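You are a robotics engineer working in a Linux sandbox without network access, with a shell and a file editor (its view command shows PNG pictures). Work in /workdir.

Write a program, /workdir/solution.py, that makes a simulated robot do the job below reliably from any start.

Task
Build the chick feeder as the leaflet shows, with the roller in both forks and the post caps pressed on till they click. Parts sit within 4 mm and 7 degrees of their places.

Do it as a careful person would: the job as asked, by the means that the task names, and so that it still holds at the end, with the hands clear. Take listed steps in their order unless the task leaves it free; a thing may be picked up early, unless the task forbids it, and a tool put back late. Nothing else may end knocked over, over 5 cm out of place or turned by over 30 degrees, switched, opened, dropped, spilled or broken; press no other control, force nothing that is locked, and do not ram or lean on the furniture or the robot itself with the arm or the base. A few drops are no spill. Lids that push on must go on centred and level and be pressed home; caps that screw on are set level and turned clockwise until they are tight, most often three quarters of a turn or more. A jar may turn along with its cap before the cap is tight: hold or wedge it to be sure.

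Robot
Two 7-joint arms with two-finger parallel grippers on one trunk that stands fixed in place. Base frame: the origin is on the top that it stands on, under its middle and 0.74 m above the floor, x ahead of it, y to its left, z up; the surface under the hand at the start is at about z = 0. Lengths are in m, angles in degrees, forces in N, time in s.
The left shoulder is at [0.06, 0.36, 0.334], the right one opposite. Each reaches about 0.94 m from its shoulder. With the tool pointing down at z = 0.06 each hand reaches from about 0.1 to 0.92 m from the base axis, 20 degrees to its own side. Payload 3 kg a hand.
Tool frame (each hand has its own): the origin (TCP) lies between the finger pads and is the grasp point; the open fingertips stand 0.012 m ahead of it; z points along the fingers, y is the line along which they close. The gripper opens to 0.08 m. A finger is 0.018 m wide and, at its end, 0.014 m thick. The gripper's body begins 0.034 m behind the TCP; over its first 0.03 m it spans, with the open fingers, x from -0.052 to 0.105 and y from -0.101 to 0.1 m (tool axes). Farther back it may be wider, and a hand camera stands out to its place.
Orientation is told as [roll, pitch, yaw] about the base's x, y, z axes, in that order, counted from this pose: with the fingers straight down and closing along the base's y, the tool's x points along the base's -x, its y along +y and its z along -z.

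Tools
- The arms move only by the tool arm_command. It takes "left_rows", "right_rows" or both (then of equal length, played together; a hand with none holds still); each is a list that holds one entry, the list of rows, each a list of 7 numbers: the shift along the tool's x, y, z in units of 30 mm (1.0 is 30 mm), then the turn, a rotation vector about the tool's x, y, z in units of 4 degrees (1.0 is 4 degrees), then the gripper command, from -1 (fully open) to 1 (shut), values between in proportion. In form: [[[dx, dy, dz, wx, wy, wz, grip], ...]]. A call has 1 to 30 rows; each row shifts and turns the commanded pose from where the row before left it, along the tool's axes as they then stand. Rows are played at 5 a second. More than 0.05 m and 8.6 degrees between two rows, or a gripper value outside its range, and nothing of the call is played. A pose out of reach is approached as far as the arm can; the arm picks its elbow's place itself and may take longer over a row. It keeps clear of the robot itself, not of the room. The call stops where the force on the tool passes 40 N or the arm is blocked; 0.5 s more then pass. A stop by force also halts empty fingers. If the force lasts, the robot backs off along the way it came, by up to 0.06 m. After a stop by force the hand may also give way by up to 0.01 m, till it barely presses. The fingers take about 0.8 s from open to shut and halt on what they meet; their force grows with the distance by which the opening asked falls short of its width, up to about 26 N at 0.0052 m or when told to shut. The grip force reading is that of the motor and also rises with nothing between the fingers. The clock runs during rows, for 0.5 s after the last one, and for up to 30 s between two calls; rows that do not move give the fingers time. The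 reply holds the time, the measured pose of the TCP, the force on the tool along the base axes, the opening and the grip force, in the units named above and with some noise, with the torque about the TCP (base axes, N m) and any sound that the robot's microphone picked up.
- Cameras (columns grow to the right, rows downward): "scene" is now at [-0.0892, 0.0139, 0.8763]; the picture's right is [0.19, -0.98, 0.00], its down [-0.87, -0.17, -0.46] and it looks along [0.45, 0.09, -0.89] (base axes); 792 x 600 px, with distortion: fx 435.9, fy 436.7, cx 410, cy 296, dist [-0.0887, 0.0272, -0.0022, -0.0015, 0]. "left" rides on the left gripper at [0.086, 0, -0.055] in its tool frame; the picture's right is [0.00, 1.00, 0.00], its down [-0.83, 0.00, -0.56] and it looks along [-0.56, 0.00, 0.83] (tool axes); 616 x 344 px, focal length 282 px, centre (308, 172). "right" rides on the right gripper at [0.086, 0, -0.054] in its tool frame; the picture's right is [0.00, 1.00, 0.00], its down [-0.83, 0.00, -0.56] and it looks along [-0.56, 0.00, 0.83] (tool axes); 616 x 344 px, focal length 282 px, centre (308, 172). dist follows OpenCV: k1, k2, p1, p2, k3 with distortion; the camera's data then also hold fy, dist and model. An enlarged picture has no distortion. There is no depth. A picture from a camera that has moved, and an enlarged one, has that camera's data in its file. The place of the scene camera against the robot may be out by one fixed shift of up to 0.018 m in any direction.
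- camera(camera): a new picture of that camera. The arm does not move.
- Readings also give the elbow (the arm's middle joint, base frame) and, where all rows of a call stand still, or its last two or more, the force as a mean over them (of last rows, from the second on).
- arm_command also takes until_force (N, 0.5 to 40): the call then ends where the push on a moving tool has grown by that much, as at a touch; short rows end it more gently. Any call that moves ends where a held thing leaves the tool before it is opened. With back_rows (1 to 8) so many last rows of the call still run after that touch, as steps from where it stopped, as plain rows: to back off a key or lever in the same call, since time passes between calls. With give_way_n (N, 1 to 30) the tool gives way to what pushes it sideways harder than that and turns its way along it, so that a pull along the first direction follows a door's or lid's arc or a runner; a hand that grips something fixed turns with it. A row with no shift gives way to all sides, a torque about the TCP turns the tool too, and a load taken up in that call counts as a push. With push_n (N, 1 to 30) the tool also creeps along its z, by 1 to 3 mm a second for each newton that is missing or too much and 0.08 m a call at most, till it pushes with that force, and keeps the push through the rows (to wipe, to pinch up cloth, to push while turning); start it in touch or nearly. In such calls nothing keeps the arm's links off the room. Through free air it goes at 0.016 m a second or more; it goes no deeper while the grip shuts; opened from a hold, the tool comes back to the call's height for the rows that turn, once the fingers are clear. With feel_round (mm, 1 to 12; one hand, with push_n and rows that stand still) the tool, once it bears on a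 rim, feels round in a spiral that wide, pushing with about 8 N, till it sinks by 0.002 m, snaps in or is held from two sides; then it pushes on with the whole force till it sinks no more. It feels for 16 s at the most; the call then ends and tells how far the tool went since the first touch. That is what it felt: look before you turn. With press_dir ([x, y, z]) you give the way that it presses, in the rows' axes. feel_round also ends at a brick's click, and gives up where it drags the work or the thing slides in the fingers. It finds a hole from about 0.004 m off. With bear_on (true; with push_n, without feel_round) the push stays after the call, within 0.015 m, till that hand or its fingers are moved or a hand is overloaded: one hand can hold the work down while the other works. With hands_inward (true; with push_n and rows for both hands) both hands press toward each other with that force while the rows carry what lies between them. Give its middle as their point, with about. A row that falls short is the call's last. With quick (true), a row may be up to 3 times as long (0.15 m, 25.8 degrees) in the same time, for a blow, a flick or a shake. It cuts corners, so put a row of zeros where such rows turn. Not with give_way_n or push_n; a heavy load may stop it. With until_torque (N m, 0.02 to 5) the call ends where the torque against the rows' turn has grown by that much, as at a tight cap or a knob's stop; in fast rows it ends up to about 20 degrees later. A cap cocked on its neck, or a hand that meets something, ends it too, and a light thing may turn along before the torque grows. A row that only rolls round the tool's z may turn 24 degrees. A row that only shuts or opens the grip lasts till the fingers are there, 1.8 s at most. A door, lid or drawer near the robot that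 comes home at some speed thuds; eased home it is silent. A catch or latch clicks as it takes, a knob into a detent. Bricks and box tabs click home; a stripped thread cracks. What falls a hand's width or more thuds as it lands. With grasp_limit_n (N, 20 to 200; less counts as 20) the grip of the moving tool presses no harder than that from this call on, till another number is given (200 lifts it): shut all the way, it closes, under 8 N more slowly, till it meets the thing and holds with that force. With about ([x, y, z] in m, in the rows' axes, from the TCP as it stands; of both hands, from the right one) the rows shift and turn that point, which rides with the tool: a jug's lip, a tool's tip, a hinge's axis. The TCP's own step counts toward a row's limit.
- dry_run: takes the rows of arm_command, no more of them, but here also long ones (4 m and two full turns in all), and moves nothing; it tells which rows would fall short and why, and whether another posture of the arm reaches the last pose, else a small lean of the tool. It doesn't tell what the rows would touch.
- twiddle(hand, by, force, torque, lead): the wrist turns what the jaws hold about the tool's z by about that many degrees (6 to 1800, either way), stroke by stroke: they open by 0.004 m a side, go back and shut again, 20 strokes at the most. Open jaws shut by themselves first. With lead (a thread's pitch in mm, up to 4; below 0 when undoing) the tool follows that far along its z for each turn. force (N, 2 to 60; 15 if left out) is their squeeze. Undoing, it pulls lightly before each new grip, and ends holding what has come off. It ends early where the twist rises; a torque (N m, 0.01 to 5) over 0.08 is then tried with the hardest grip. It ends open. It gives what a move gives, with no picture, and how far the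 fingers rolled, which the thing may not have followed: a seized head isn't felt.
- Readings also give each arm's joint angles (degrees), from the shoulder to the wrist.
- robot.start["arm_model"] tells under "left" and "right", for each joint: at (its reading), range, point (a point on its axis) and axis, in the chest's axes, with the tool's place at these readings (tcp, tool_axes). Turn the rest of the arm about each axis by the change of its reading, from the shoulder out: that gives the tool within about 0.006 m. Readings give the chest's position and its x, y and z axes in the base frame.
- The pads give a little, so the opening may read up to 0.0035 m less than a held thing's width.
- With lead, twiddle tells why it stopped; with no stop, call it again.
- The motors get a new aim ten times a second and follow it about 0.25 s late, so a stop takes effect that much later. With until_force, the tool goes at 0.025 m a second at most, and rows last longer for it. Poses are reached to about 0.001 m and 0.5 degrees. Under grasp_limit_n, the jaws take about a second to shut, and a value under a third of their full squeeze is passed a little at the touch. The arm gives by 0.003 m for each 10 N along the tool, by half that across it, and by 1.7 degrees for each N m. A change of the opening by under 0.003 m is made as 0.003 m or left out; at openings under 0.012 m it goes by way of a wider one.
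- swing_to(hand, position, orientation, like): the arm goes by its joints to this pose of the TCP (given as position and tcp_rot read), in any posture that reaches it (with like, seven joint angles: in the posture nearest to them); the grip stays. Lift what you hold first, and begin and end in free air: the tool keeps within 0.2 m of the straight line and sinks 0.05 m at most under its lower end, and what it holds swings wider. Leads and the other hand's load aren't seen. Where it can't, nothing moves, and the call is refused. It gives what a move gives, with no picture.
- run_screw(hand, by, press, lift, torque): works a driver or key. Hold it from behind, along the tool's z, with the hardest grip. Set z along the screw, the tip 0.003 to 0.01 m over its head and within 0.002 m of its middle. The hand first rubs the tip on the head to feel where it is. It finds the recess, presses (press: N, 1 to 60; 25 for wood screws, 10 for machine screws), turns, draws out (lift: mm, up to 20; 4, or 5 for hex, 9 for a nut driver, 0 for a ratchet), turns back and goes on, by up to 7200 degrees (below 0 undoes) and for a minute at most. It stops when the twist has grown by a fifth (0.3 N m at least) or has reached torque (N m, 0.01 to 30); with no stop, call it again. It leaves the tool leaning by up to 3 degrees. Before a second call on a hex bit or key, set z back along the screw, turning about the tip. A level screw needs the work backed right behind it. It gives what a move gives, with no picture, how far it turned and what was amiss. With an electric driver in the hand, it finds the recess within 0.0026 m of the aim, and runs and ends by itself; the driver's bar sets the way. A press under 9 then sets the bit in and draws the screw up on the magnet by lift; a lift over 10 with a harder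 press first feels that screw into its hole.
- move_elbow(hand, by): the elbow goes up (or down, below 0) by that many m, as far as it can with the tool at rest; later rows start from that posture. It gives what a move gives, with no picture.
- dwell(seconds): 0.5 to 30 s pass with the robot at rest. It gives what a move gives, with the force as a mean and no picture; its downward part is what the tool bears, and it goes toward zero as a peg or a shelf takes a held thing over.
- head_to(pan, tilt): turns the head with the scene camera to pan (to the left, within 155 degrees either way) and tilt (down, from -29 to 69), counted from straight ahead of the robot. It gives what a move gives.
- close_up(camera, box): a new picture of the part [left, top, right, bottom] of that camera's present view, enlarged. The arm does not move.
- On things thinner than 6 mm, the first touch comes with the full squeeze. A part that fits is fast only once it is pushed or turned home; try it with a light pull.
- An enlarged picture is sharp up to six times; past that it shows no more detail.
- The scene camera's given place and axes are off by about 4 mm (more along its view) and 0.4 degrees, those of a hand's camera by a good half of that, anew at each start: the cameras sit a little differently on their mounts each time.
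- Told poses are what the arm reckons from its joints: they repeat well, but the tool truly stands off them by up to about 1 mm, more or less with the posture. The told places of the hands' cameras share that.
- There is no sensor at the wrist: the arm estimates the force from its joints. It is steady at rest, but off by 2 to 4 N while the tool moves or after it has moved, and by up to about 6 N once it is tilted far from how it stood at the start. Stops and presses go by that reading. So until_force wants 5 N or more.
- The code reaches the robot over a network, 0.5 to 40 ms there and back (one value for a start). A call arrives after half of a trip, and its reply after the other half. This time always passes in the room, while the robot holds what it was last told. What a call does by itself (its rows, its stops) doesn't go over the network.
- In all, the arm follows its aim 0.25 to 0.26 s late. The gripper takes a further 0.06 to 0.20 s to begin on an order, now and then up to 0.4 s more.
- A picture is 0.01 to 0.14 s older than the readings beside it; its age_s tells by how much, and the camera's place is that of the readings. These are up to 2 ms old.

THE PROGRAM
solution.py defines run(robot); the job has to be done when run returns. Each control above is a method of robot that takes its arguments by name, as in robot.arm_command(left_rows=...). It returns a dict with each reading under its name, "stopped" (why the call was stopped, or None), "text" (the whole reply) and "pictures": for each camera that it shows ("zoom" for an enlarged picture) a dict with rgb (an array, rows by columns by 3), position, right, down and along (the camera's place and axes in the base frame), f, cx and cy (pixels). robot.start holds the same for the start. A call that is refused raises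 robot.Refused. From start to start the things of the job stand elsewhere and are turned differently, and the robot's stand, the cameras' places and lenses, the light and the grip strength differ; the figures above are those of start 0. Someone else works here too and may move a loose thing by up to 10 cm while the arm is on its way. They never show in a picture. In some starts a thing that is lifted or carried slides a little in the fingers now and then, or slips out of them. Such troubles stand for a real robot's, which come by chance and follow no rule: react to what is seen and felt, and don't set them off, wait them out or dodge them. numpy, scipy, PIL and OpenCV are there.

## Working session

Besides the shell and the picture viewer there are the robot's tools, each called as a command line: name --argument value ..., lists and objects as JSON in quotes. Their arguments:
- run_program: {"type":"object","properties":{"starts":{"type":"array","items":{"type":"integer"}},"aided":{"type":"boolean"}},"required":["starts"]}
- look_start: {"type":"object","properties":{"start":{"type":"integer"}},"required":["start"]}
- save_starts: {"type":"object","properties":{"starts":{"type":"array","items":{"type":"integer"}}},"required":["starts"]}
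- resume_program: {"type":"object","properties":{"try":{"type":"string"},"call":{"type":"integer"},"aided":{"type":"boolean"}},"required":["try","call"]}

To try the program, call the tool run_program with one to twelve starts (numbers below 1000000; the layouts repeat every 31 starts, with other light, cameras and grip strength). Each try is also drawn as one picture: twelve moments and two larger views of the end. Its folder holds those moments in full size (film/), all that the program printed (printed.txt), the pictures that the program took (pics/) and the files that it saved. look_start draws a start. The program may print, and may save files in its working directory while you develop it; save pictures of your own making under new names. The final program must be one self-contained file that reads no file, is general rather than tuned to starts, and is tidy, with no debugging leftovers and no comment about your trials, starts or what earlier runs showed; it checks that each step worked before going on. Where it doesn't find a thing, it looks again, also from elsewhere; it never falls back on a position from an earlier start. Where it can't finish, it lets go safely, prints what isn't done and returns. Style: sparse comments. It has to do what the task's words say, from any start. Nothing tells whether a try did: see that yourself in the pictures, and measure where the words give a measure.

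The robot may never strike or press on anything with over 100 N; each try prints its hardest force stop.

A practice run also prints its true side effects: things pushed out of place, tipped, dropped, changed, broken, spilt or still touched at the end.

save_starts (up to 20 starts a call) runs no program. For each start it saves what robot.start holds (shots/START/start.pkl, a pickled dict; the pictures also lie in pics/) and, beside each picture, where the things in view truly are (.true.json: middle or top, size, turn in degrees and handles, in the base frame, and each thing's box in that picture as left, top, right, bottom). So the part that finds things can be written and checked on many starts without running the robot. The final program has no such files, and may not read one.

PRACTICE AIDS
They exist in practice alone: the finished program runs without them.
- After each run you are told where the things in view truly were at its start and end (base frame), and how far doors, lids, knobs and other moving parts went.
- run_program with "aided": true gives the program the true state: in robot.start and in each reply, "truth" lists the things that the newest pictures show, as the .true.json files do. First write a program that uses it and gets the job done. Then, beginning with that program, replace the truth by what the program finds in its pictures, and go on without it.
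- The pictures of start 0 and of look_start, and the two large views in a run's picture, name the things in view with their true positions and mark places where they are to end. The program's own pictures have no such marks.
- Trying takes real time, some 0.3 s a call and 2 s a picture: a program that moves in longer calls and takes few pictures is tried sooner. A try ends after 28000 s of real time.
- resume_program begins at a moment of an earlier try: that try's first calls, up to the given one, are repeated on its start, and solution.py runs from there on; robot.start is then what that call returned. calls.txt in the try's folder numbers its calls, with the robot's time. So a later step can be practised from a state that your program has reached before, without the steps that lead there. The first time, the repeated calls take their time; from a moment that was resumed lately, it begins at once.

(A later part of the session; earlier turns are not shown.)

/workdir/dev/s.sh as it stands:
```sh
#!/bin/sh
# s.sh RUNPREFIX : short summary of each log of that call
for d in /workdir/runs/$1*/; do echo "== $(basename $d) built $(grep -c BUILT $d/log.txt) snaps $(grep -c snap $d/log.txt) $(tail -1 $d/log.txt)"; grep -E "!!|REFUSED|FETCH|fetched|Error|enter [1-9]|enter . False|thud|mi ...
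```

```bash
cd /workdir; dev/s.sh 033; grep -n "" runs/033_start65/log.txt | cut -c1-210 | sed -n 1,90p
```

```text
== 033_start59 built 13 snaps 2 END t=556 calls 461 real 675 cpu 79
== 033_start62 built 13 snaps 2 END t=582 calls 473 real 720 cpu 86
 !! Moved the cap has been moved
== 033_start63 built 13 snaps 2 END t=588 calls 462 real 722 cpu 78
== 033_start64 built 13 snaps 2 END t=575 calls 468 real 702 cpu 78
== 033_start65 built 2 snaps 0 END t=1106 calls 711 real 1267 cpu 198
 enter 1 True -6.7
 enter 1 True -6.4
 enter 2 True -5.8
 enter 3 True -37.2
 enter 4 True -5.6
 enter 5 True -5.8
 enter 6 True -5.5
 enter 7 True -5.6
 !! Trouble the divider does not go in
 !! Blocked the divider cannot be brought to its place
== 033_start66 built 13 snaps 2 END t=748 calls 538 real 897 cpu 124
 FETCH cap [485.4 -82.8 0.0][0.0 0.0 106.6]
 fetched True [590.6 -440.3 4.0][-0.3 -0.0 16.5]
 enter 0 False -1.2
 enter 1 True -5.9
 enter 1 True -6.8
 !! Moved the cap has been moved
== 033_start68 built 13 snaps 2 END t=716 calls 529 real 849 cpu 142
 FETCH cap [224.9 -342.6 0.0][0.0 0.0 95.4]
 fetched True [229.4 -240.5 -1.0][-0.1 0.1 95.5]
 FETCH cap [90.9 -561.4 0.0][0.0 0.0 33.4]
 #76 REFUSED swing_to {'hand': 'right', 'position': [0.5902459226309574, -0.6003562955086988, 0.116956529766418
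 !! Refusal the right arm cannot swing there: it found no way there; nothing moved
 #77 REFUSED swing_to {'hand': 'right', 'position': [0.3697752062356161, -0.7254521685189194, 0.114762129030687
 !! Refusal the right arm cannot swing there: it found no way there; nothing moved
 fetched True [589.8 -600.0 0.2][-0.2 -0.0 123.3]
== 033_start69 built 13 snaps 2 END t=563 calls 447 real 678 cpu 74
== 033_start81 built 13 snaps 2 END t=570 calls 460 real 711 cpu 87
 !! Moved the cap lies otherwise than it seemed
== 033_start82 built 13 snaps 2 END t=701 calls 560 real 840 cpu 96
 enter 1 True -5.6
 enter 2 True -4.9
 enter 3 True -5.9
 enter 4 True -5.9
 !! Dropped the post slipped out of the fingers
1:SURVEY t=83 base [335.0 -59.8 37.9][0.0 0.0 90.1] ['t', 'd', 'd', 'h', 'h', 'h', 'h', 'h', 'p', 'p', 'r', 'c', 'c'] {'left': '[3.8 -1.0 0.7][-0.0 -0.3 0.0]', 'right': '[1.2 0.7 -3.2][0.1 0.1 -0.2]', 'scene': 
2:#30 t=83 PICK trough left cost 5.1 tool [35.0 0.0 27.9][0.0 15.0 0.0] part [117.1 -47.2 0.0][0.0 0.0 -99.6]
3:  sight pic 15 0.80 0.79 [-0.34 0.80 -0.43][0.04 -0.03 -0.02] err[-0.3 0.6 -0.4] tilt 0
4:  sight pic 16 0.72 0.77 [-0.21 -0.05 0.10][0.03 0.04 -0.03] err[-0.5 0.6 -0.3] tilt 0
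5:  #37 t=96 arm_c l {'until_force': 7} [111.2 -80.8 27.4] F [-0.9, 1.2, 0.7] w 0.0741  
6:  sight pic 17 0.80 0.78 [-0.02 -0.06 0.06][-0.07 -0.01 0.00] err[-0.5 0.5 -0.3] tilt 0
7:  held [55.9] hold vs nominal [-0.23 0.02 -0.32][0.07 0.00 0.14]
8:  measure pic 18 sup [0.81 0.16] [74 74 74] dhold [-0.24 -0.15 -0.20][-0.33 -0.18 -0.14] vs seat [0.02 0.51 94.39][-0.42 -0.37 0.08] dbase [0.00 0.00 0.00] err[-0.1 -0.1 -0.7] tilt 0
9:  #46 t=106 arm_c l {'until_force': 8} [335.3 -94.4 68.7] F [-0.4, 0.1, -1.8] w 0.0559  
10:  measure pic 20 sup [0.79 0.81] [79 79 79] dhold [0.01 0.27 0.10][0.25 -0.09 0.02] vs seat [0.18 0.43 11.69][0.13 0.03 -0.09] dbase [-0.48 -0.00 0.08] err[-0.2 -0.4 -0.4] tilt 0
11:  #53 t=112 arm_c l {'until_force': 6} [335.4 -94.7 59.1] F [0.1, 1.0, -2.6] w 0.0559  
12:  lower ->0.5 (entry 7) False
13:  enter 0 True -6.5
14:  #54 t=113 arm_c l {'until_force': 10} [335.3 -95.1 58.3] F [-0.1, 1.4, 0.6] w 0.0559  
15:  lower ->-0.3 (entry 7) False
16:  measure pic 22 sup [0.80 0.70] [78 77 77] dhold [0.02 -0.22 -0.17][-0.29 -0.08 0.10] vs seat [0.39 -0.53 -0.50][-0.16 -0.24 0.05] dbase [-0.03 -0.06 0.02] err[-0.2 -0.3 -0.5] tilt 0
17:  BUILT trough 0.79 [0.41 -0.25 -0.80][-0.08 -0.20 0.05] err[-0.1 -0.1 -0.8] tilt 0
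18:#59 t=116 PICK divider left cost 3.3 tool [0.0 0.0 52.0][0.0 -0.0 90.0] part [229.7 -299.4 4.0][0.0 0.0 90.0]
19:  sight pic 25 0.79 0.79 [1.69 -0.34 -0.16][0.02 -0.07 -0.23] err[1.4 0.3 -0.2] tilt 0
20:  sight pic 26 0.60 0.67 [-1.57 0.15 -1.04][-0.03 0.16 0.25] err[-0.1 0.5 -1.2] tilt 0
21:  sight pic 27 0.68 0.67 [-0.15 -0.05 0.22][0.03 -0.02 -0.13] err[-0.3 0.4 -1.0] tilt 0
22:  #69 t=128 arm_c l {'until_force': 7} [229.3 -299.3 54.3] F [-0.4, 1.2, 0.0] w 0.0236  
23:  sight pic 28 0.80 0.71 [-0.00 -0.03 0.01][-0.00 -0.01 0.11] err[-0.3 0.4 -1.0] tilt 0
24:  held [4.6] hold vs nominal [-0.01 -0.02 0.67][0.02 0.05 -0.10]
25:  measure pic 29 sup [0.82 0.00] [60 68 82] dhold [-2.19 0.22 -8.40][0.02 1.99 0.31] vs seat [-2.45 -0.13 69.28][-0.31 1.84 0.52] dbase [0.36 0.31 0.14] err[-1.5 0.3 -2.0] tilt 0
26:  #81 t=140 arm_c l {'until_force': 8} [335.2 -84.1 135.7] F [1.3, 0.4, 0.0] w 0.0042  
27:  measure pic 31 sup [0.82 0.00] [82 82 82] dhold [-0.03 -0.11 -0.03][-0.01 0.00 0.01] vs seat [-0.38 -0.28 41.12][-0.08 0.25 -0.09] dbase [0.06 0.00 -0.20] err[-1.1 -0.0 -1.4] tilt 2
28:  #85 t=144 arm_c l {'until_force': 6} [335.7 -84.7 129.8] F [0.4, 0.9, 0.4] w 0.0042 stopped in row 8 (left hand): the force on the tool changed by as much as was asked; the commanded p 
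29:  lower ->35.2 (entry 37) True
30:  #86 t=161 arm_c l {'push_n': 10, 'feel_round': 3} [337.0 -84.5 125.6] F [-1.3, 1.0, 7.5] w 0.0042  ['the left tool went since the first touch: [0.0016, 0.0001, -0.0038]']
31:  enter 0 True -6.0
32:  #87 t=162 arm_c l {'until_force': 10} [337.3 -84.5 126.7] F [-1.8, 0.5, 4.7] w 0.0042 stopped in row 5 (left hand): the force on the tool changed by as much as was asked; the commanded p 
33:  lower ->32.1 (entry 37) True
34:  measure pic 33 sup [0.74 0.00] [59 67 74] dhold [5.62 0.10 0.65][0.07 -6.67 0.08] vs seat [7.49 -0.97 31.82][-0.26 -6.82 -1.23] dbase [0.06 0.10 0.05] err[-1.5 0.5 -2.0] tilt 9
35:  measure pic 35 sup [0.77 0.00] [77 77 77] dhold [-0.01 0.04 -0.03][0.03 -0.01 -0.07] vs seat [7.26 0.67 41.29][0.02 -6.72 -1.11] dbase [-0.28 -0.16 0.28] err[-2.1 0.0 -2.9] tilt 9
36:  #93 t=166 arm_c l {'until_force': 8} [336.3 -83.2 133.7] F [0.2, 1.7, -0.8] w 0.0042  
37:  watch 1 t=174
38:  measure pic 37 sup [0.63 0.51 0.54] [43 58 58] dhold [2.66 -0.04 3.04][0.02 -1.26 0.03] vs seat [1.98 0.26 44.51][-0.12 -1.19 0.07] dbase [0.28 0.13 -0.12] err[-0.3 0.7 1.3] tilt 2
39:  #100 t=176 arm_c l {'until_force': 8} [335.1 -82.3 130.1] F [0.1, 1.0, 0.4] w 0.0042  
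40:  #103 t=180 arm_c l {'until_force': 6} [335.7 -83.4 121.8] F [0.4, 0.6, -0.3] w 0.0042  
41:  lower ->30.3 (entry 37) False
42:  enter 1 True -6.7
43:  #104 t=186 arm_c l {'until_force': 10} [335.4 -84.5 93.0] F [0.5, 1.5, 1.2] w 0.0042 stopped in row 28 (left hand): the force on the tool changed by as much as was asked; the commanded  
44:  lower ->1.5 (entry 37) True
45:  measure pic 40 sup [0.76 0.00] [57 76 74] dhold [0.28 0.37 -1.53][0.27 0.83 -0.31] vs seat [0.22 -0.46 0.15][0.17 1.23 -0.10] dbase [-0.10 -0.02 -0.04] err[0.6 0.7 -0.2] tilt 0
46:  BUILT divider 0.77 [0.54 -0.89 0.01][-0.19 0.29 -0.23] err[0.5 0.5 -0.4] tilt 0
47:#109 t=189 PICK divider left cost 7.1 tool [0.0 0.0 54.9][-0.0 30.0 90.0] part [229.7 -349.2 4.0][0.0 0.0 -90.1]
48:  sight pic 43 0.60 0.61 [-0.19 -0.83 -0.01][-0.01 -0.00 -0.30] err[-0.5 0.0 -0.0] tilt 0
49:  sight pic 44 0.65 0.59 [0.03 0.10 -0.18][0.03 -0.03 0.11] err[-0.5 0.1 -0.2] tilt 0
50:  sight pic 45 0.70 0.63 [0.06 -0.09 -0.00][-0.03 0.01 0.12] err[-0.4 0.0 -0.2] tilt 0
51:  #118 t=202 arm_c l {'until_force': 7} [228.7 -350.2 59.0] F [0.0, 1.3, 1.5] w 0.0232  
52:  sight pic 46 0.75 0.67 [-0.01 -0.06 -0.13][-0.05 -0.02 0.24] err[-0.4 -0.0 -0.3] tilt 0
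53:  held [4.6] hold vs nominal [0.15 -0.05 0.58][-0.01 -0.04 0.13]
54:  measure pic 47 sup [0.60 0.58] [54 59 59] dhold [0.69 -0.43 1.94][-0.10 0.35 0.09] vs seat [0.51 0.32 79.98][-0.02 0.31 0.37] dbase [0.09 -1.15 -0.15] err[0.5 -0.7 1.5] tilt 0
55:  #128 t=213 arm_c l {'until_force': 8} [334.2 -37.0 128.0] F [-0.2, 0.8, 0.4] w 0.0046  
56:  measure pic 49 sup [0.62 0.72] [67 66 66] dhold [-0.00 0.14 0.02][0.17 -0.00 0.02] vs seat [-0.33 -0.70 41.03][0.20 -0.00 -0.10] dbase [0.11 0.48 -0.02] err[-0.3 -0.3 1.6] tilt 0
57:  #134 t=218 arm_c l {'until_force': 6} [334.2 -35.8 118.5] F [0.7, 1.0, -0.6] w 0.0046  
58:  lower ->31.5 (entry 37) False
59:  enter 0 True -5.5
60:  #135 t=225 arm_c l {'until_force': 10} [334.4 -35.4 88.9] F [0.3, 1.2, 2.5] w 0.0046 stopped in row 29 (left hand): the force on the tool changed by as much as was asked; the commanded  
61:  lower ->1.9 (entry 37) True
62:  measure pic 51 sup [0.51 0.68] [45 45 35 36 48 45 32 56] dhold [10.84 0.13 10.20][-0.02 -24.11 -0.14] vs seat [11.18 0.48 12.28][0.18 -24.12 -0.16] dbase [-0.02 -0.14 -0.03] err[-1.1 -0.5 9.2] tilt 0
63:  measure pic 53 sup [0.54 0.64] [55 55 59] dhold [-9.72 0.07 -1.58][-0.07 8.42 -0.17] vs seat [1.58 0.62 41.56][0.04 -15.70 -0.35] dbase [-0.01 0.14 0.13] err[-6.7 -0.1 9.2] tilt 0
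64:  #141 t=231 arm_c l {'until_force': 8} [345.1 -35.4 117.8] F [0.5, 2.8, 2.5] w 0.0046  
65:  watch 1 t=240
66:  measure pic 55 sup [0.66 0.55 0.50] [38 46 48 48 56] dhold [-3.74 -0.27 -7.62][-0.08 14.92 0.06] vs seat [-3.24 0.06 33.17][-0.09 15.03 0.03] dbase [-0.05 -0.13 -0.09] err[0.5 -0.7 1.7] tilt 16
67:  #149 t=244 arm_c l {'until_force': 8} [335.0 -35.6 127.0] F [-0.7, 1.4, -0.6] w 0.0046  
68:  #150 t=246 arm_c l {'until_force': 6} [335.0 -35.3 117.2] F [0.1, 1.7, 0.9] w 0.0046  
69:  lower ->30.6 (entry 37) False
70:  enter 1 True -6.4
71:  #151 t=252 arm_c l {'until_force': 10} [335.1 -35.5 89.1] F [-0.7, 1.8, 1.9] w 0.0046 stopped in row 28 (left hand): the force on the tool changed by as much as was asked; the commanded  
72:  lower ->2.5 (entry 37) True
73:  measure pic 58 sup [0.70 0.42] [44 46 41 50 26 53 33 61] dhold [22.64 0.07 2.11][0.01 -28.33 -0.08] vs seat [22.73 0.10 4.55][0.03 -28.32 -0.28] dbase [0.04 -0.11 0.02] err[8.4 -0.7 0.7] tilt 1
74:  measure pic 60 sup [0.56 0.52] [52 52 54 56] dhold [-11.48 -0.05 3.30][0.04 2.85 -0.01] vs seat [11.12 0.10 45.83][0.05 -25.37 -0.25] dbase [0.11 0.30 0.18] err[-1.7 -0.3 4.9] tilt 1
75:  #157 t=260 arm_c l {'until_force': 8} [346.3 -35.4 122.2] F [-0.4, 1.8, 1.6] w 0.0046  
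76:  watch 1 t=272
77:  measure pic 62 sup [0.54 0.48 0.58] [41 42 40 40 53 41 54 39] dhold [-12.25 -0.05 -1.32][0.08 24.89 0.10] vs seat [-12.81 -0.31 39.70][0.10 24.92 0.16] dbase [-0.04 -0.29 -0.21] err[0.1 -0.0 0.4] tilt 26
78:  #168 t=278 arm_c l {'until_force': 8} [335.3 -35.6 126.6] F [0.2, 1.2, -0.2] w 0.0046  
79:  #172 t=282 arm_c l {'until_force': 6} [335.3 -35.8 118.7] F [-1.4, 1.4, 1.0] w 0.0046  
80:  lower ->31.2 (entry 37) False
81:  enter 2 True -5.8
82:  #173 t=288 arm_c l {'until_force': 10} [335.4 -35.6 89.7] F [-0.4, 1.7, 2.0] w 0.0046 stopped in row 29 (left hand): the force on the tool changed by as much as was asked; the commanded  
83:  lower ->2.2 (entry 37) True
84:  measure pic 65 sup [0.49 0.61] [46 47 39 54 32 57] dhold [1.71 -0.11 -21.94][0.08 -0.59 0.24] vs seat [2.03 -0.81 -20.16][-0.06 -0.48 0.05] dbase [-0.02 0.38 0.25] err[1.3 -0.2 -21.4] tilt 1
85:  measure pic 67 sup [0.58 0.30] [44 44 42 47 45 40 34 45] dhold [1.04 0.12 0.43][0.17 -0.65 0.16] vs seat [2.97 -0.17 43.27][0.14 -1.03 0.20] dbase [0.13 -0.27 -0.00] err[2.0 -0.8 -21.0] tilt 1
86:  watch 1 t=304
87:  measure pic 69 sup [0.56 0.46 0.57] [33 38 36 53 35 41 23 34] dhold [-5.11 0.22 20.63][0.05 3.71 -0.23] vs seat [-4.39 0.71 61.97][0.19 3.59 0.04] dbase [-0.25 -0.04 -0.13] err[-1.4 -0.1 -0.4] tilt 2
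88:  #189 t=307 arm_c l {'until_force': 8} [335.4 -34.9 128.8] F [-0.5, 2.0, 0.5] w 0.0046  
89:  #191 t=310 arm_c l {'until_force': 6} [335.7 -35.1 125.4] F [0.1, 1.7, 1.9] w 0.0046 stopped in row 6 (left hand): the force on the tool changed by as much as was asked; the commanded p 
90:  lower ->36.5 (entry 37) True
```

View /workdir/runs/033_start65/film.png

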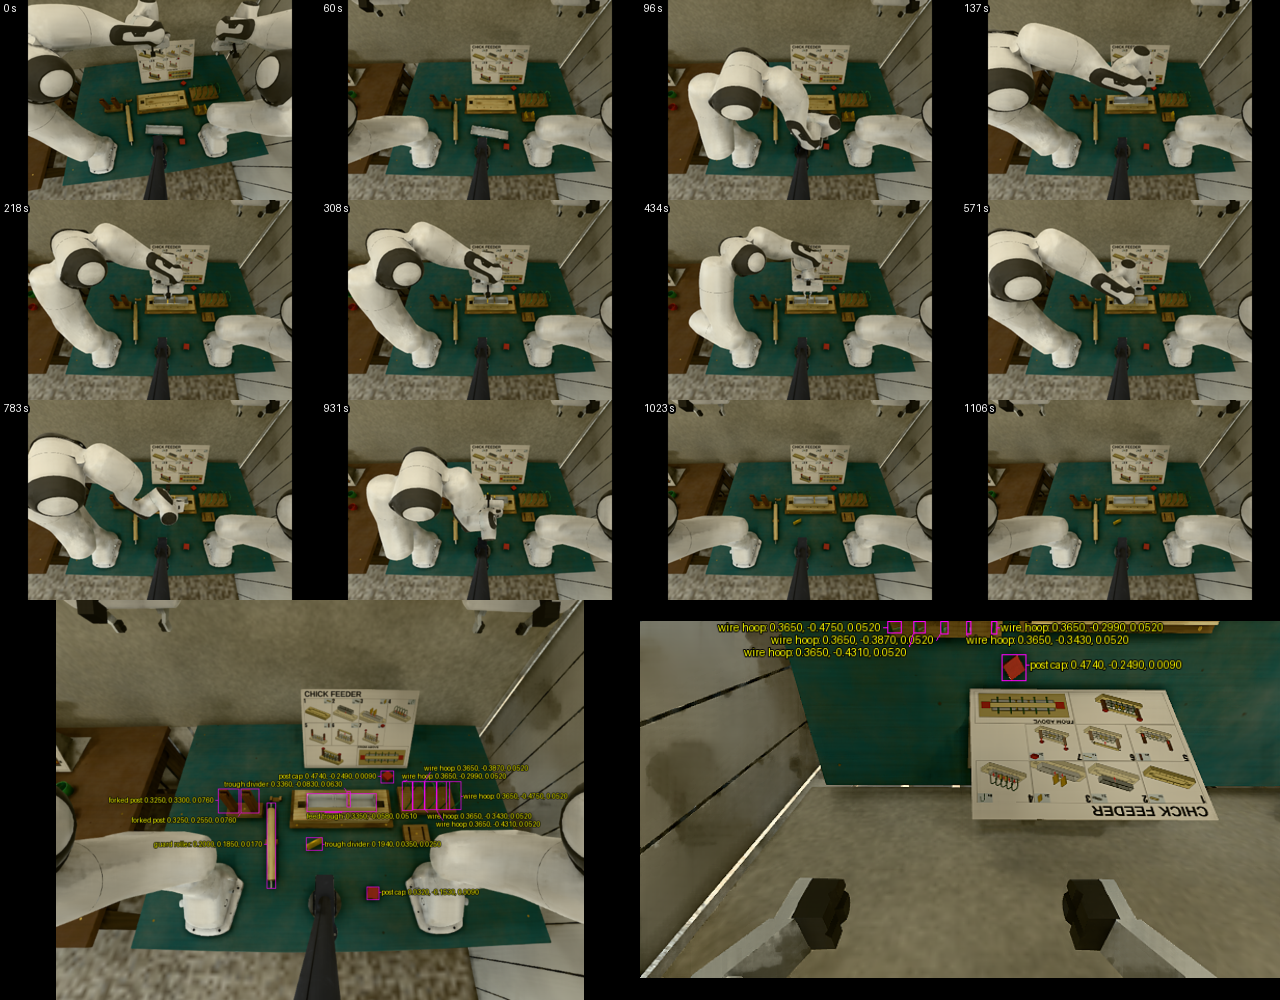

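```bash
cd /workdir; cat src/c_vision.py; cat dev/lg.py; cat dev/off.py
```

```text
# ---------------------------------------------------------------- pictures and edge fitting

GAMMA = 2.2


class View:
    """A picture without distortion, with its camera's pose and what stood in the way."""

    def __init__(self, picture, camera, mend=None, blockers=(), balance=1.0):
        self.camera, self.blockers, self.balance = camera, list(blockers), balance
        self.f, self.centre = picture["f"], np.array([picture["cx"], picture["cy"]])
        rgb = np.ascontiguousarray(picture["rgb"])
        if "dist" in picture:
            lens = np.array([[self.f, 0, self.centre[0]], [0, picture["fy"], self.centre[1]], [0, 0, 1]])
            plain = lens.copy()
            plain[1, 1] = self.f
            rgb = cv2.undistort(rgb, lens, np.asarray(picture["dist"], float), None, plain)
        self.rgb = rgb
        self.size = np.array(rgb.shape[1::-1])
        axes = np.column_stack([picture[k] for k in ("right", "down", "along")])
        self.told = pose(picture["position"], Rotation.from_matrix(axes).as_matrix())
        self.T = self.told if mend is None else self.told @ mend
        self._smooth = None

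    @property
    def eye(self):
        return self.T[:3, 3]

    def project(self, points):
        local = (np.asarray(points, float) - self.eye) @ self.T[:3, :3]
        depth = np.maximum(local[..., 2], 1e-4)
        return local[..., :2] / depth[..., None] * self.f + self.centre - 0.5, depth

    def rays(self, pixels):
        flat = (np.asarray(pixels, float) + 0.5 - self.centre) / self.f
        return np.concatenate([flat, np.ones_like(flat[..., :1])], -1) @ self.T[:3, :3].T

    def at_height(self, pixels, z):
        rays = self.rays(pixels)
        return self.eye + rays * ((z - self.eye[2]) / np.minimum(rays[..., 2:], -1e-3))

    def shows(self, pixels, margin=2):
        return ((pixels > margin) & (pixels < self.size - 1 - margin)).all(-1)

    def sharpen(self, tiles, zoom):
        """Enlarges this picture and lays enlarged pictures of its parts over it."""
        self.f, self.centre, self.size = self.f * zoom, self.centre * zoom, (self.size * zoom).astype(int)
        whole = cv2.resize(self.rgb, tuple(self.size), interpolation=cv2.INTER_CUBIC)
        self.rgb = whole.copy()
        for tile in tiles:
            corners = (tile.size - 1) * np.array([[0, 0], [1, 0], [1, 1], [0, 1]])
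            there = self.project(self.eye + tile.rays(corners))[0]
            warp = cv2.getPerspectiveTransform(np.float32(corners), np.float32(there))
            patch = cv2.warpPerspective(tile.rgb, warp, tuple(self.size))
            inside = cv2.warpPerspective(np.ones(tile.size[::-1], np.float32), warp, tuple(self.size)) > 0.999
            self.rgb[inside] = np.minimum(patch[inside] * (whole[inside].mean() / patch[inside].mean()), 255)

    def marks(self, tint):
        """1 where the picture has that tint, -1 where it has not, 0 where something is in the way."""
        rgb = cv2.GaussianBlur(self.rgb.astype(np.float32), (0, 0), 0.8) * np.float32(self.balance)
        marks = 2 * cv2.morphologyEx(np.uint8(tint(rgb)), cv2.MORPH_OPEN, np.ones((3, 3))).astype(np.int8) - 1
        for shape, T in self.blockers:
            for corners in carry(T, shape.corners).reshape(-1, 8, 3):
                pixels, depth = self.project(corners)
                if depth.min() > 5 * MM:
                    cv2.fillConvexPoly(marks, cv2.convexHull(pixels.astype(np.int32)), 0)
        marks[[0, -1]] = marks[:, [0, -1]] = 0
        return marks

    def read(self, image, points):
        pixels = np.clip(np.rint(self.project(points)[0]), 0, self.size - 1).astype(int)
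        return image[pixels[..., 1], pixels[..., 0]]

    def sample(self, pixels):
        """Brightness and two colour differences at a grid of pixels."""
        if self._smooth is None:
            mix = np.array([[0.3, 0.5, 0.2], [0.9, -0.9, 0.0], [0.3, 0.3, -0.6]], np.float32)
            self._smooth = cv2.GaussianBlur((self.rgb.astype(np.float32) / 255) ** GAMMA, (0, 0), 0.8) @ mix.T
        pixels = pixels.astype(np.float32)
        return cv2.remap(self._smooth, pixels[..., 0], pixels[..., 1], cv2.INTER_LINEAR,
                         borderMode=cv2.BORDER_REPLICATE)


class Edges:
    """The colour steps that pictures show across the visible edges of a shape at one pose.

    A nudge has two more numbers here: how much wider than it is the outline seems, in m and in pixels.
    """

    PEAKS = 5
    SWELL = np.array([0.15 * MM, 0.3])

    def __init__(self, shape, T, views, cov, others=()):
        own, rest = Solids([(shape, T)]), list(others)
        found = [self.gather(shape, T, view, cov, own, Solids(rest + view.blockers)) for view in views]
        counts = [len(f[0]) for f in found]
        self.view = np.repeat(np.arange(len(views)), counts)
        self.slope, self.steps, self.strength, self.grain, self.weight, self.line, self.points = (
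            np.concatenate(column) for column in zip(*found))

    def gather(self, shape, T, view, cov, own, rest):
        points, tangent = carry(T, shape.spots), shape.tangent @ T[:3, :3].T
        normal = unit(np.cross(tangent, points - view.eye))
        points = points + normal * shape.radius[:, None]
        normal = unit(np.cross(tangent, points - view.eye))
        sight = unit(points - view.eye)
        pixels, depth = view.project(points)
        length = np.linalg.norm(np.cross(tangent, sight), axis=1)
        keep = view.shows(pixels) & (length > 0.15)
        index = np.flatnonzero(keep)
        probe = points[index] + (normal * np.sign(shape.radius)[:, None] - 2 * sight)[index] * (
            0.42 * np.abs(shape.radius[index, None]))
        index = index[~own.hide(view.eye, probe, -0.15 * MM) & ~rest.hide(view.eye, points[index] - sight[index] * MM)]
        if not len(index):
            empty = np.zeros((0, self.PEAKS))
            return np.zeros((0, 8)), empty, empty, empty[:, 0], empty[:, 0], np.zeros(0, int), np.zeros((0, 3))
        points, tangent, normal, pixels = points[index], tangent[index], normal[index], pixels[index]

        lengthwise = (view.project(points + tangent * 1e-4)[0] - pixels) / 1e-4
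        across = unit(lengthwise)[:, ::-1] * (1, -1)
        scale = (((view.project(points + normal * 1e-4)[0] - pixels) / 1e-4) * across).sum(1)
        across, scale = across * np.sign(scale)[:, None], np.abs(scale)
        slope = np.hstack([normal, np.cross(points - T[:3, 3], normal)])
        reach = np.clip((3 * np.sqrt(((slope @ cov) * slope).sum(1)) + 0.7 * MM) * scale, 4, 120)
        covered = [own.hide(view.eye, view.eye + 3 * (points + side * MM * normal - view.eye)) for side in (-0.5, 0.5)]
        outward = np.where(shape.radius[index], np.sign(shape.radius[index]), 1.0 * covered[0] - covered[1])
        slope = np.column_stack([slope, outward, outward / scale])
        ticks = np.arange(-int(reach.max()) - 2, int(reach.max()) + 3)

        line = pixels[:, None] + ticks[None, :, None] * across[:, None]
        stride = lengthwise * np.minimum(shape.run[index], 12 / np.linalg.norm(lengthwise, axis=1))[:, None]
        profile = np.mean([view.sample(line + k * stride[:, None]) for k in (-0.4, -0.2, 0, 0.2, 0.4)], axis=0)
        change = np.linalg.norm(profile[:, 2:] - profile[:, :-2], axis=2) / 2
        light = GAMMA * (cv2.blur(profile[:, 1:-1, 0], (9, 1)) ** (1 / GAMMA) + 0.1) ** GAMMA
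        left, middle, right = change[:, :-2], change[:, 1:-1], change[:, 2:]
        contrast = (middle / light[:, 1:-1]) ** 2
        peak = (middle > left) & (middle >= right) & (np.abs(ticks[2:-2]) <= reach[:, None]) & view.shows(line[:, 2:-2], 1)
        strength = np.where(peak, contrast / (contrast + 0.035 ** 2), 0)
        place = ticks[2:-2] + np.clip(0.5 * (left - right) / np.minimum(left - 2 * middle + right, -1e-6), -0.5, 0.5)
        best = np.argsort(-strength, axis=1)[:, :self.PEAKS]
        steps = np.take_along_axis(place, best, 1) / scale[:, None]
        grain = np.hypot(0.12 * MM, 0.4 / scale)
        seen = shape.run[index] * length[index]
        weight = seen / np.sqrt(np.bincount(shape.line[index], seen)[shape.line[index]] * 10 * MM)
        return slope, steps, np.take_along_axis(strength, best, 1), grain, weight, shape.line[index], points

    def match(self, deltas, blur):
        """For each nudge and edge spot: the step that suits best, and how well."""
        miss = self.steps[None] - (deltas @ self.slope.T)[..., None]
        width = np.hypot(blur, 1.5 * self.grain)[None, :, None]
        fit = self.strength[None] * np.exp(-0.5 * (miss / width).astype(np.float32) ** 2)
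        best = fit.argmax(2)[..., None]
        return np.take_along_axis(miss, best, 2)[..., 0], np.take_along_axis(fit, best, 2)[..., 0]

    def solve(self, starts, blurs, mean, information):
        deltas, mean = np.pad(starts, ((0, 0), (0, 8 - starts.shape[1]))), np.pad(mean, (0, 2))
        information = block_diag(information, *self.SWELL ** -2)
        outer = (self.slope[:, :, None] * self.slope[:, None]).reshape(-1, 64)
        for blur in blurs:
            miss, fit = self.match(deltas, blur)
            weight = fit * self.weight / (self.grain ** 2 + blur ** 2)
            known = (weight @ outer).reshape(-1, 8, 8) + information
            pull = (weight * miss) @ self.slope + (mean - deltas) @ information
            deltas = deltas + np.linalg.solve(known, pull[..., None])[..., 0]
        score = self.match(deltas, blurs[-1])[1] @ self.weight
        score -= 0.05 * (((deltas - mean) @ information) * (deltas - mean)).sum(1)
        return deltas, score, known


class Fit:
    """The pose of a shape that suits the pictures best, from a guess and its covariance.

    `support` is the share of its visible edges that the pictures confirm, `supports` the same for each picture,
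    `lengthwise` for the edges that tell where it lies along its own x.
    """

    def __init__(self, shape, guess, cov, views, others=(), tries=120):
        self.T, self.cov, self.support, self.lengthwise = guess, cov, 0.0, 0.0
        self.supports = np.zeros(len(views))
        information = np.linalg.inv(cov)
        noise = np.random.default_rng(0).standard_normal((tries, 6))
        noise[0] = 0
        for share, count in ((1.0, tries), (0.3, tries // 3), (0.05, 1)):
            edges = Edges(shape, self.T, views, cov * share ** 2, others)
            if len(edges.weight) < 4:
                return
            reach = np.sqrt(((edges.slope[:, :6] @ cov) * edges.slope[:, :6]).sum(1).mean()) * share
            starts = noise[:max(count, 1)] @ np.linalg.cholesky(cov).T * share
            mean = offset(self.T, guess)
            deltas, score, _ = edges.solve(starts, [0.5 * reach, 0.35 * reach, 0.25 * reach, 0.15 * reach], mean, information)
            deltas = deltas[np.argsort(-score)[:12]]
            deltas, score, known = edges.solve(deltas, [0.1 * reach, 0.05 * reach, 0, 0, 0], mean, information)
            best = score.argmax()
            self.T, self.cov = nudged(self.T, deltas[best, :6]), np.linalg.inv(known[best])[:6, :6]
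            self.swell = deltas[best, 6:]
        confirmed = edges.match(deltas[best][None], 0.25 * MM)[1][0] * edges.weight
        self.support = confirmed.sum() / edges.weight.sum()
        self.supports = np.bincount(edges.view, confirmed, len(views)) / (
            np.bincount(edges.view, edges.weight, len(views)) + 1e-9)
        telling = (edges.slope[:, :3] @ self.T[:3, 0]) ** 2
        self.lengthwise = (confirmed @ telling + 0.2) / (edges.weight @ telling + 0.4)


class Mounts:
    """How the cameras truly sit and where the base is, from every sighting of the base so far."""

    CAMERAS = ("left", "right", "scene")

    def __init__(self):
        self.sightings = []
        self.mend = {camera: np.eye(4) for camera in self.CAMERAS}
        self.base = None

    def add(self, view, fit):
        seen = view.told @ inverse(view.T) @ fit.T
        self.sightings.append((view.camera, view.told, seen, fit.cov))
        level = pose((*seen[:2, 3], BASE_HEIGHT)) @ spin(z=np.arctan2(seen[1, 0], seen[0, 0]) / DEG)
        priors = [spread(1.8, 0.25), spread(1.8, 0.25), spread(12, 0.7), spread((100, 100, 0.5), (0.03, 0.03, 10))]
        known, pull = np.zeros((24, 24)), np.zeros(24)
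        for i, prior in enumerate(priors):
            known[6 * i:6 * i + 6, 6 * i:6 * i + 6] = np.linalg.inv(prior)
        for camera, told, seen, cov in self.sightings:
            arm = lever(seen[:3, 3] - told[:3, 3])
            slope = np.zeros((6, 24))
            i = 6 * self.CAMERAS.index(camera)
            slope[:, i:i + 6] = -arm @ np.kron(np.eye(2), told[:3, :3])
            slope[:, 18:] = np.eye(6)
            weight = np.linalg.inv(4 * cov + arm @ spread(0.4, 0.06) @ arm.T)
            known += slope.T @ weight @ slope
            pull += slope.T @ weight @ offset(level, seen)
        solution = np.linalg.solve(known, pull).reshape(4, 6)
        self.mend = {camera: nudged(np.eye(4), delta) for camera, delta in zip(self.CAMERAS, solution)}
        self.base = nudged(level, solution[3])
from truth import *
import sys
SH={s.name:s for s in (BASE,TROUGH,DIVIDER,HOOP,POST,ROLLER,CAP)}
_arms=None
def logof(run):
    d=sorted(glob.glob(f'/workdir/runs/{run}*/log.pkl'))[-1]; return pickle.load(open(d,'rb'))
def viewof(e):
    global _arms
    if _arms is None:
        st=start(0); chest=pose(st["chest position"], np.array(st["chest axes"]).T); _arms={n:Arm(st['arm_model'][n],chest) for n in HANDS}
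    p=dict(e,rgb=cv2.imdecode(e['jpg'],1)); cam=e['cam']; B=[(MAST,np.eye(4))]+[(FOOT,shift(0.06,y)) for y in(-.36,.36)]
    for n,(T,w,q,_,_) in e['hands'].items():
        B+=hand_at(T,w,boom=cam!=n)
        if cam!=n: B+=[(KNUCKLE,shift(*b)) for b in _arms[n].place(q[None])[1][0]]
    return View(p,cam,e['mend'][cam],B,e['balance'].get(cam,1.0))
def things_of(e):
    P=[(SH[n],T) for n,T,b,h in e['parts'] or [] if not h]+([(BASE,e['base'])] if e['base'] is not None else [])
    H=[(SH[n],T@hold) for T,w,q,n,hold in e['hands'].values() if n]
    return P,H
if __name__=='__main__':
    L=logof(sys.argv[1]); ims=[]; over=sys.argv[2][-1]=='o'
    for k in sys.argv[4:]:
        e=L[int(k)]; v=viewof(e); im=v.rgb.copy(); P,H=things_of(e)
        if over:
            for sh,T in P+H: im=draw(v,sh,T,[x for x in P+H if x[1] is not T],im,(255,255,0) if any(T is t for _,t in H) else (255,0,255))
        if im.shape[0]>400: im=cv2.resize(im,None,fx=400/im.shape[0],fy=400/im.shape[0],interpolation=cv2.INTER_AREA)
        cv2.putText(im,k+' '+e['tag'],(5,20),0,0.6,(255,255,0),1); ims.append(im)
    show(ims,int(sys.argv[2].rstrip('o')),float(sys.argv[3]))
from lg import *
import re
class FakeRobot:
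    Refused=Exception
    def __init__(s,st): s.start=st
ALL={s.name:s for s in (BASE,TROUGH,DIVIDER,HOOP,POST,ROLLER,CAP,LEAFLET,STAND)}; ALL.update({'rack '+k.name:v for k,v in RACKS.items()})
def job_at(run,pic,L=None):
    """the job as it stood at that logged picture"""
    L=L or logof(run); e=L[pic]; d=sorted(glob.glob(f'/workdir/runs/{run}*/log.pkl'))[-1][:-7]
    calls=sorted(int(re.findall(r'state_(\d+)',f)[0]) for f in glob.glob(d+'state_*.pkl')); c=max([x for x in calls if x<=e['call']] or calls[:1])
    st=pickle.load(open(d+'state_%d.pkl'%c,'rb'))
    j=Job(FakeRobot(start(0))); rig=j.rig; j.room=r=Room(rig.trunk,st['low'],st['high']); j.planner=Planner(rig,r); r.base=e['base']; r.fixed=[(ALL[n] if isinstance(n,str) else Shape('fixture',n),T) for n,T in st['fixed']]
    for n,T,b,h in e['parts']:
        p=Part(ALL[n],T,None); p.rest=None if b else LOOKS[p.shape].rests[0]; p.built,p.held=b,h; r.parts.append(p)
        if b: min((s for s in j.steps if s.shape is p.shape),key=lambda s:apart(r.base@s.place,T)[0]).part=p
    for h in rig.hands:
        h.T,h.width,h.q,n,h.hold=e['hands'][h.name]; h.aim=h.T
        h.part=next((p for p in r.parts if p.held and p.shape.name==n),None)
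    vars(rig.mounts).update(st['mounts']); rig.balance=st['balance']
    return j
```

```bash
cd /workdir; grep -n "" runs/033_start65/log.txt | cut -c1-200 | sed -n '130,400p' | grep -v "arm_c" | grep -v "measure\|enter\|lower\|watch" | head -70; echo; grep -n "" runs/033_start82/log.txt | cut -c1-200 | grep -A45 -m1 "PICK post" | grep -v "arm_c" | head -50
```

```text
140:  !! Trouble the divider does not go in
141:  !! Blocked the divider cannot be brought to its place
143:  REVIEWED t=460 pic 109 [('divider', '[149 -160 0]'), ('post', '[325 256 3]'), ('post', '[324 331 3]'), ('roller', '[201 186 15]'), ('cap', '[474 -248 0]'), ('cap', '[33 -154 0]')] missing []
144:#286 t=460 PICK divider left cost 1.6 tool [0.0 0.0 52.0][0.0 -0.0 -90.0] part [148.9 -160.3 0.3][-0.1 -0.1 -30.0]
145:  sight pic 109 0.62 0.72 [-1.11 1.03 3.72][0.21 0.18 -0.47] err[-2.2 -3.3 8.0] tilt 90
146:  sight pic 110 0.31 0.58 [0.50 1.22 -0.29][0.08 0.12 -0.06] err[-1.6 -2.1 7.7] tilt 90
147:  sight pic 111 0.43 0.51 [0.14 -0.59 -0.04][-0.15 -0.27 -0.09] err[-1.6 -2.6 7.7] tilt 90
149:  sight pic 112 0.56 0.54 [-0.08 -0.18 -0.06][0.00 0.02 -0.13] err[-1.7 -2.8 7.6] tilt 90
150:  held [4.2] hold vs nominal [-0.48 0.18 0.11][-0.20 0.00 0.20]
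227:  !! Trouble the divider does not go in
229:  #442 t=659 swing l {} [477.0 28.1 364.1] F [0.7, 0.5, -0.4] w 0.0182  ['posture off 9: [39.4, -3.7, 0.8, 118.2, -5.8, 65.9, -16.1] vs [ 31.  -4.   9. 118.  -6.  66. -16.]']
230:  REVIEWED t=662 pic 173 [('divider', '[149 -159 -1]'), ('post', '[325 256 3]'), ('post', '[324 331 3]'), ('roller', '[201 186 15]'), ('cap', '[474 -248 0]'), ('cap', '[33 -154 0]')] missing []
231:#450 t=662 PICK divider left cost 2.2 tool [0.0 0.0 53.9][0.0 15.0 0.0] part [148.7 -159.4 -0.8][-0.2 0.0 -30.8]
232:  sight pic 173 0.41 0.41 [-2.19 1.65 4.74][0.18 -0.24 -1.29] err[-3.6 0.2 8.0] tilt 90
233:  sight pic 174 0.41 0.42 [1.85 -2.29 0.30][-0.05 -0.01 -0.41] err[-1.7 -2.1 8.3] tilt 90
235:  !! Moved the divider has been moved
236:  REVIEWED t=689 pic 183 [('post', '[325 256 3]'), ('post', '[324 331 3]'), ('roller', '[201 186 15]'), ('cap', '[474 -248 0]'), ('cap', '[33 -154 0]'), ('divider', '[149 -154 4]')] missing []
237:#472 t=689 PICK divider left cost 1.5 tool [0.0 0.0 52.0][0.0 -0.0 90.0] part [149.0 -153.8 4.0][0.0 0.0 148.1]
238:  sight pic 183 0.77 0.80 [3.25 0.14 -0.06][0.02 0.05 -0.07] err[2.2 4.3 7.9] tilt 90
239:  sight pic 184 0.37 0.61 [1.80 2.63 0.11][-0.07 -0.04 -0.08] err[4.0 7.0 8.0] tilt 90
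240:  sight pic 185 0.41 0.53 [0.19 0.32 -0.08][0.13 0.02 0.76] err[4.2 7.2 8.0] tilt 90
242:  sight pic 186 0.55 0.54 [0.05 -0.58 -0.45][-0.07 -0.07 -0.58] err[4.2 6.7 7.5] tilt 90
243:  held [4.2] hold vs nominal [0.42 -0.06 0.08][0.06 0.12 0.01]
329:  !! Trouble the divider does not go in
330:  !! Blocked the divider cannot be brought to its place
332:  REVIEWED t=999 pic 245 [('post', '[325 256 3]'), ('post', '[324 331 3]'), ('roller', '[201 186 15]'), ('cap', '[474 -248 0]'), ('cap', '[33 -154 0]'), ('divider', '[190 41 4]')] missing []
333:#637 t=999 PICK divider left cost 1.5 tool [0.0 0.0 52.0][0.0 -0.0 0.0] part [190.2 40.6 3.6][0.0 0.0 -151.8]
334:  sight pic 245 0.47 0.59 [3.27 -1.89 0.23][-0.10 0.24 0.46] err[-0.5 3.8 7.9] tilt 90
335:  sight pic 246 0.33 0.51 [5.30 1.09 0.45][0.07 -0.12 -0.08] err[4.8 4.8 8.3] tilt 90
337:  !! Moved the divider has been moved
338:  REVIEWED t=1023 pic 255 [('post', '[325 256 3]'), ('post', '[324 331 3]'), ('roller', '[201 186 15]'), ('cap', '[474 -248 0]'), ('cap', '[33 -154 0]'), ('divider', '[188 37 4]')] missing []
339:#657 t=1023 PICK divider right cost 0.5 tool [0.0 0.0 52.0][0.0 -0.0 0.0] part [187.9 37.4 4.0][0.0 0.0 -151.4]
340:  sight pic 255 0.39 0.48 [6.21 1.12 -0.09][0.00 0.07 0.06] err[0.1 3.5 7.9] tilt 90
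341:  sight pic 256 0.41 0.67 [4.79 1.31 0.42][-0.05 0.08 -0.14] err[5.0 4.8 8.3] tilt 90
343:  !! Moved the divider has been moved
344:  REVIEWED t=1050 pic 265 [('post', '[325 256 3]'), ('post', '[324 331 3]'), ('roller', '[201 186 15]'), ('cap', '[474 -248 0]'), ('cap', '[33 -154 0]'), ('divider', '[188 37 4]')] missing []
345:#677 t=1050 PICK divider right cost 0.5 tool [0.0 0.0 52.0][0.0 -0.0 0.0] part [187.9 37.3 4.0][0.0 0.0 -151.5]
346:  sight pic 265 0.40 0.49 [6.39 1.34 -0.12][0.00 0.07 0.04] err[0.4 3.7 7.9] tilt 90
347:  sight pic 266 0.37 0.67 [4.75 1.15 0.40][-0.03 0.10 -0.09] err[5.2 4.8 8.3] tilt 90
349:  !! Moved the divider has been moved
350:  REVIEWED t=1078 pic 275 [('post', '[325 256 3]'), ('post', '[324 331 3]'), ('roller', '[201 186 15]'), ('cap', '[474 -248 0]'), ('cap', '[33 -154 0]'), ('divider', '[188 37 4]')] missing []
351:#698 t=1078 PICK divider right cost 0.5 tool [0.0 0.0 52.0][0.0 -0.0 0.0] part [187.9 37.4 4.0][0.0 0.0 -151.5]
352:  sight pic 275 0.40 0.49 [6.23 1.06 -0.10][-0.00 0.07 0.25] err[0.2 3.5 7.9] tilt 90
353:  sight pic 276 0.41 0.71 [4.49 1.27 -0.13][-0.02 0.11 -0.37] err[4.7 4.7 7.8] tilt 90
355:  !! Moved the divider has been moved
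356:END t=1106 calls 711 real 1267 cpu 198

174:#361 t=462 PICK post left cost 1.6 tool [0.0 0.0 133.0][0.0 -0.0 180.0] part [375.1 479.7 3.0][0.0 0.0 -91.9]
175:  sight pic 130 0.73 0.80 [0.03 0.99 -0.13][-0.08 -0.03 1.53] err[0.1 0.7 -0.6] tilt 0
176:  sight pic 131 0.67 0.74 [0.19 -0.11 -0.40][-0.13 -0.02 0.16] err[0.2 0.8 -1.0] tilt 0
178:  sight pic 132 0.63 0.72 [-0.07 -0.02 0.13][0.01 0.00 0.01] err[0.1 0.8 -0.9] tilt 0
179:  held [25.8] hold vs nominal [-0.35 0.11 -0.30][-0.05 -0.21 0.12]
180:  measure pic 133 sup [0.65 0.62] [64 66 66] dhold [-0.36 0.05 -0.05][-0.01 0.16 -0.08] vs seat [-0.58 0.70 69.10][0.01 0.31 -0.04] dbase [0.14 -0.36 0.02] err[0.5 -0.1 -0.4] tilt 0
182:  measure pic 135 sup [0.64 0.70] [64 67 67] dhold [-0.67 0.34 -0.61][0.30 0.32 -0.09] vs seat [-1.51 0.29 26.69][0.31 0.24 -0.16] dbase [0.31 0.16 -0.01] err[0.8 -0.8 -0.8] tilt 0
184:  lower ->17.2 (entry 24) False
185:  enter 0 True -6.8
187:  lower ->-0.9 (entry 24) False
188:  measure pic 137 sup [0.62 0.00] [62 64 64] dhold [0.49 0.32 -0.03][0.15 -0.19 -0.12] vs seat [-0.16 -0.11 -0.93][0.06 0.15 -0.25] dbase [0.07 -0.02 0.00] err[1.1 -0.9 -1.4] tilt 1
189:  BUILT post 0.70 [-0.01 -0.32 -1.05][0.34 0.02 0.00] err[0.1 -0.4 -1.5] tilt 0
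190:#396 t=502 PICK post right cost 1.7 tool [0.0 0.0 134.9][0.0 -15.0 0.0] part [375.1 404.7 3.0][0.0 0.0 88.2]
191:  sight pic 140 0.74 0.74 [-0.14 0.09 -0.40][-0.14 0.20 1.99] err[0.3 -0.0 -0.9] tilt 0
192:  sight pic 141 0.70 0.75 [0.03 -0.12 -0.09][-0.12 0.01 -0.09] err[0.3 0.0 -1.0] tilt 0
194:  sight pic 142 0.70 0.75 [0.30 -0.46 0.50][0.02 -0.13 -0.23] err[0.4 -0.5 -0.5] tilt 0
196:  !! Dropped the post slipped out of the fingers
197:  REVIEWED t=528 pic 150 [('roller', '[342 337 15]'), ('cap', '[310 -278 0]'), ('cap', '[237 -21 0]'), ('post', '[375 405 3]')] missing []
198:#420 t=528 PICK post right cost 1.7 tool [0.0 0.0 134.9][0.0 -15.0 180.0] part [374.8 404.5 3.0][0.0 0.0 -90.0]
199:  sight pic 150 0.74 0.78 [-0.39 -0.23 -0.23][-0.07 0.15 0.71] err[-0.4 -0.6 -0.7] tilt 0
200:  sight pic 151 0.69 0.72 [0.13 -0.38 0.07][-0.17 -0.03 0.29] err[-0.3 -0.8 -0.7] tilt 0
202:  sight pic 152 0.69 0.73 [0.12 -0.20 0.16][-0.04 -0.05 0.15] err[-0.3 -0.9 -0.5] tilt 0
203:  held [25.8] hold vs nominal [-0.07 0.40 -0.31][-0.19 0.07 -0.04]
204:  measure pic 153 sup [0.66 0.73] [68 68 68] dhold [0.52 0.75 0.30][0.32 -0.33 0.11] vs seat [0.90 0.91 70.27][0.37 -0.26 0.28] dbase [-0.58 -0.05 0.01] err[0.2 -0.3 0.7] tilt 0
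206:  measure pic 155 sup [0.66 0.73] [67 68 68] dhold [0.01 0.02 0.01][-0.00 0.04 0.00] vs seat [0.34 0.14 27.95][-0.03 -0.22 0.01] dbase [0.00 -0.25 0.02] err[0.8 0.2 0.4] tilt 0
208:  lower ->17.9 (entry 24) False
209:  enter 0 True -6.1
211:  lower ->0.3 (entry 24) False
212:  measure pic 157 sup [0.68 0.46] [67 68 67] dhold [-0.18 -0.33 -0.04][-0.21 0.12 0.03] vs seat [0.42 -0.08 0.17][-0.36 -0.00 0.06] dbase [0.01 -0.15 0.03] err[0.1 0.3 0.7] tilt 0
213:  BUILT post 0.69 [0.26 -0.37 -1.28][-0.57 0.16 -0.24] err[0.2 0.2 -1.8] tilt 0
214:#447 t=565 PICK roller right cost 2.7 tool [0.0 0.0 4.9][0.0 15.0 180.0] part [341.6 336.6 15.0][0.0 0.0 -0.0]
215:  sight pic 161 0.93 0.56 [-0.51 -1.70 2.54][0.00 -0.09 -0.03] err[1.1 -0.1 0.5] tilt 0
216:  sight pic 163 0.94 0.55 [-0.09 -0.01 0.22][0.00 -0.02 0.03] err[1.0 -0.1 0.8] tilt 0
218:  sight pic 165 0.93 0.47 [0.44 0.01 0.20][0.01 0.04 0.03] err[1.5 -0.1 1.0] tilt 0
219:  held [25.2] hold vs nominal [0.52 0.01 -0.58][-0.04 -0.04 -0.19]
```

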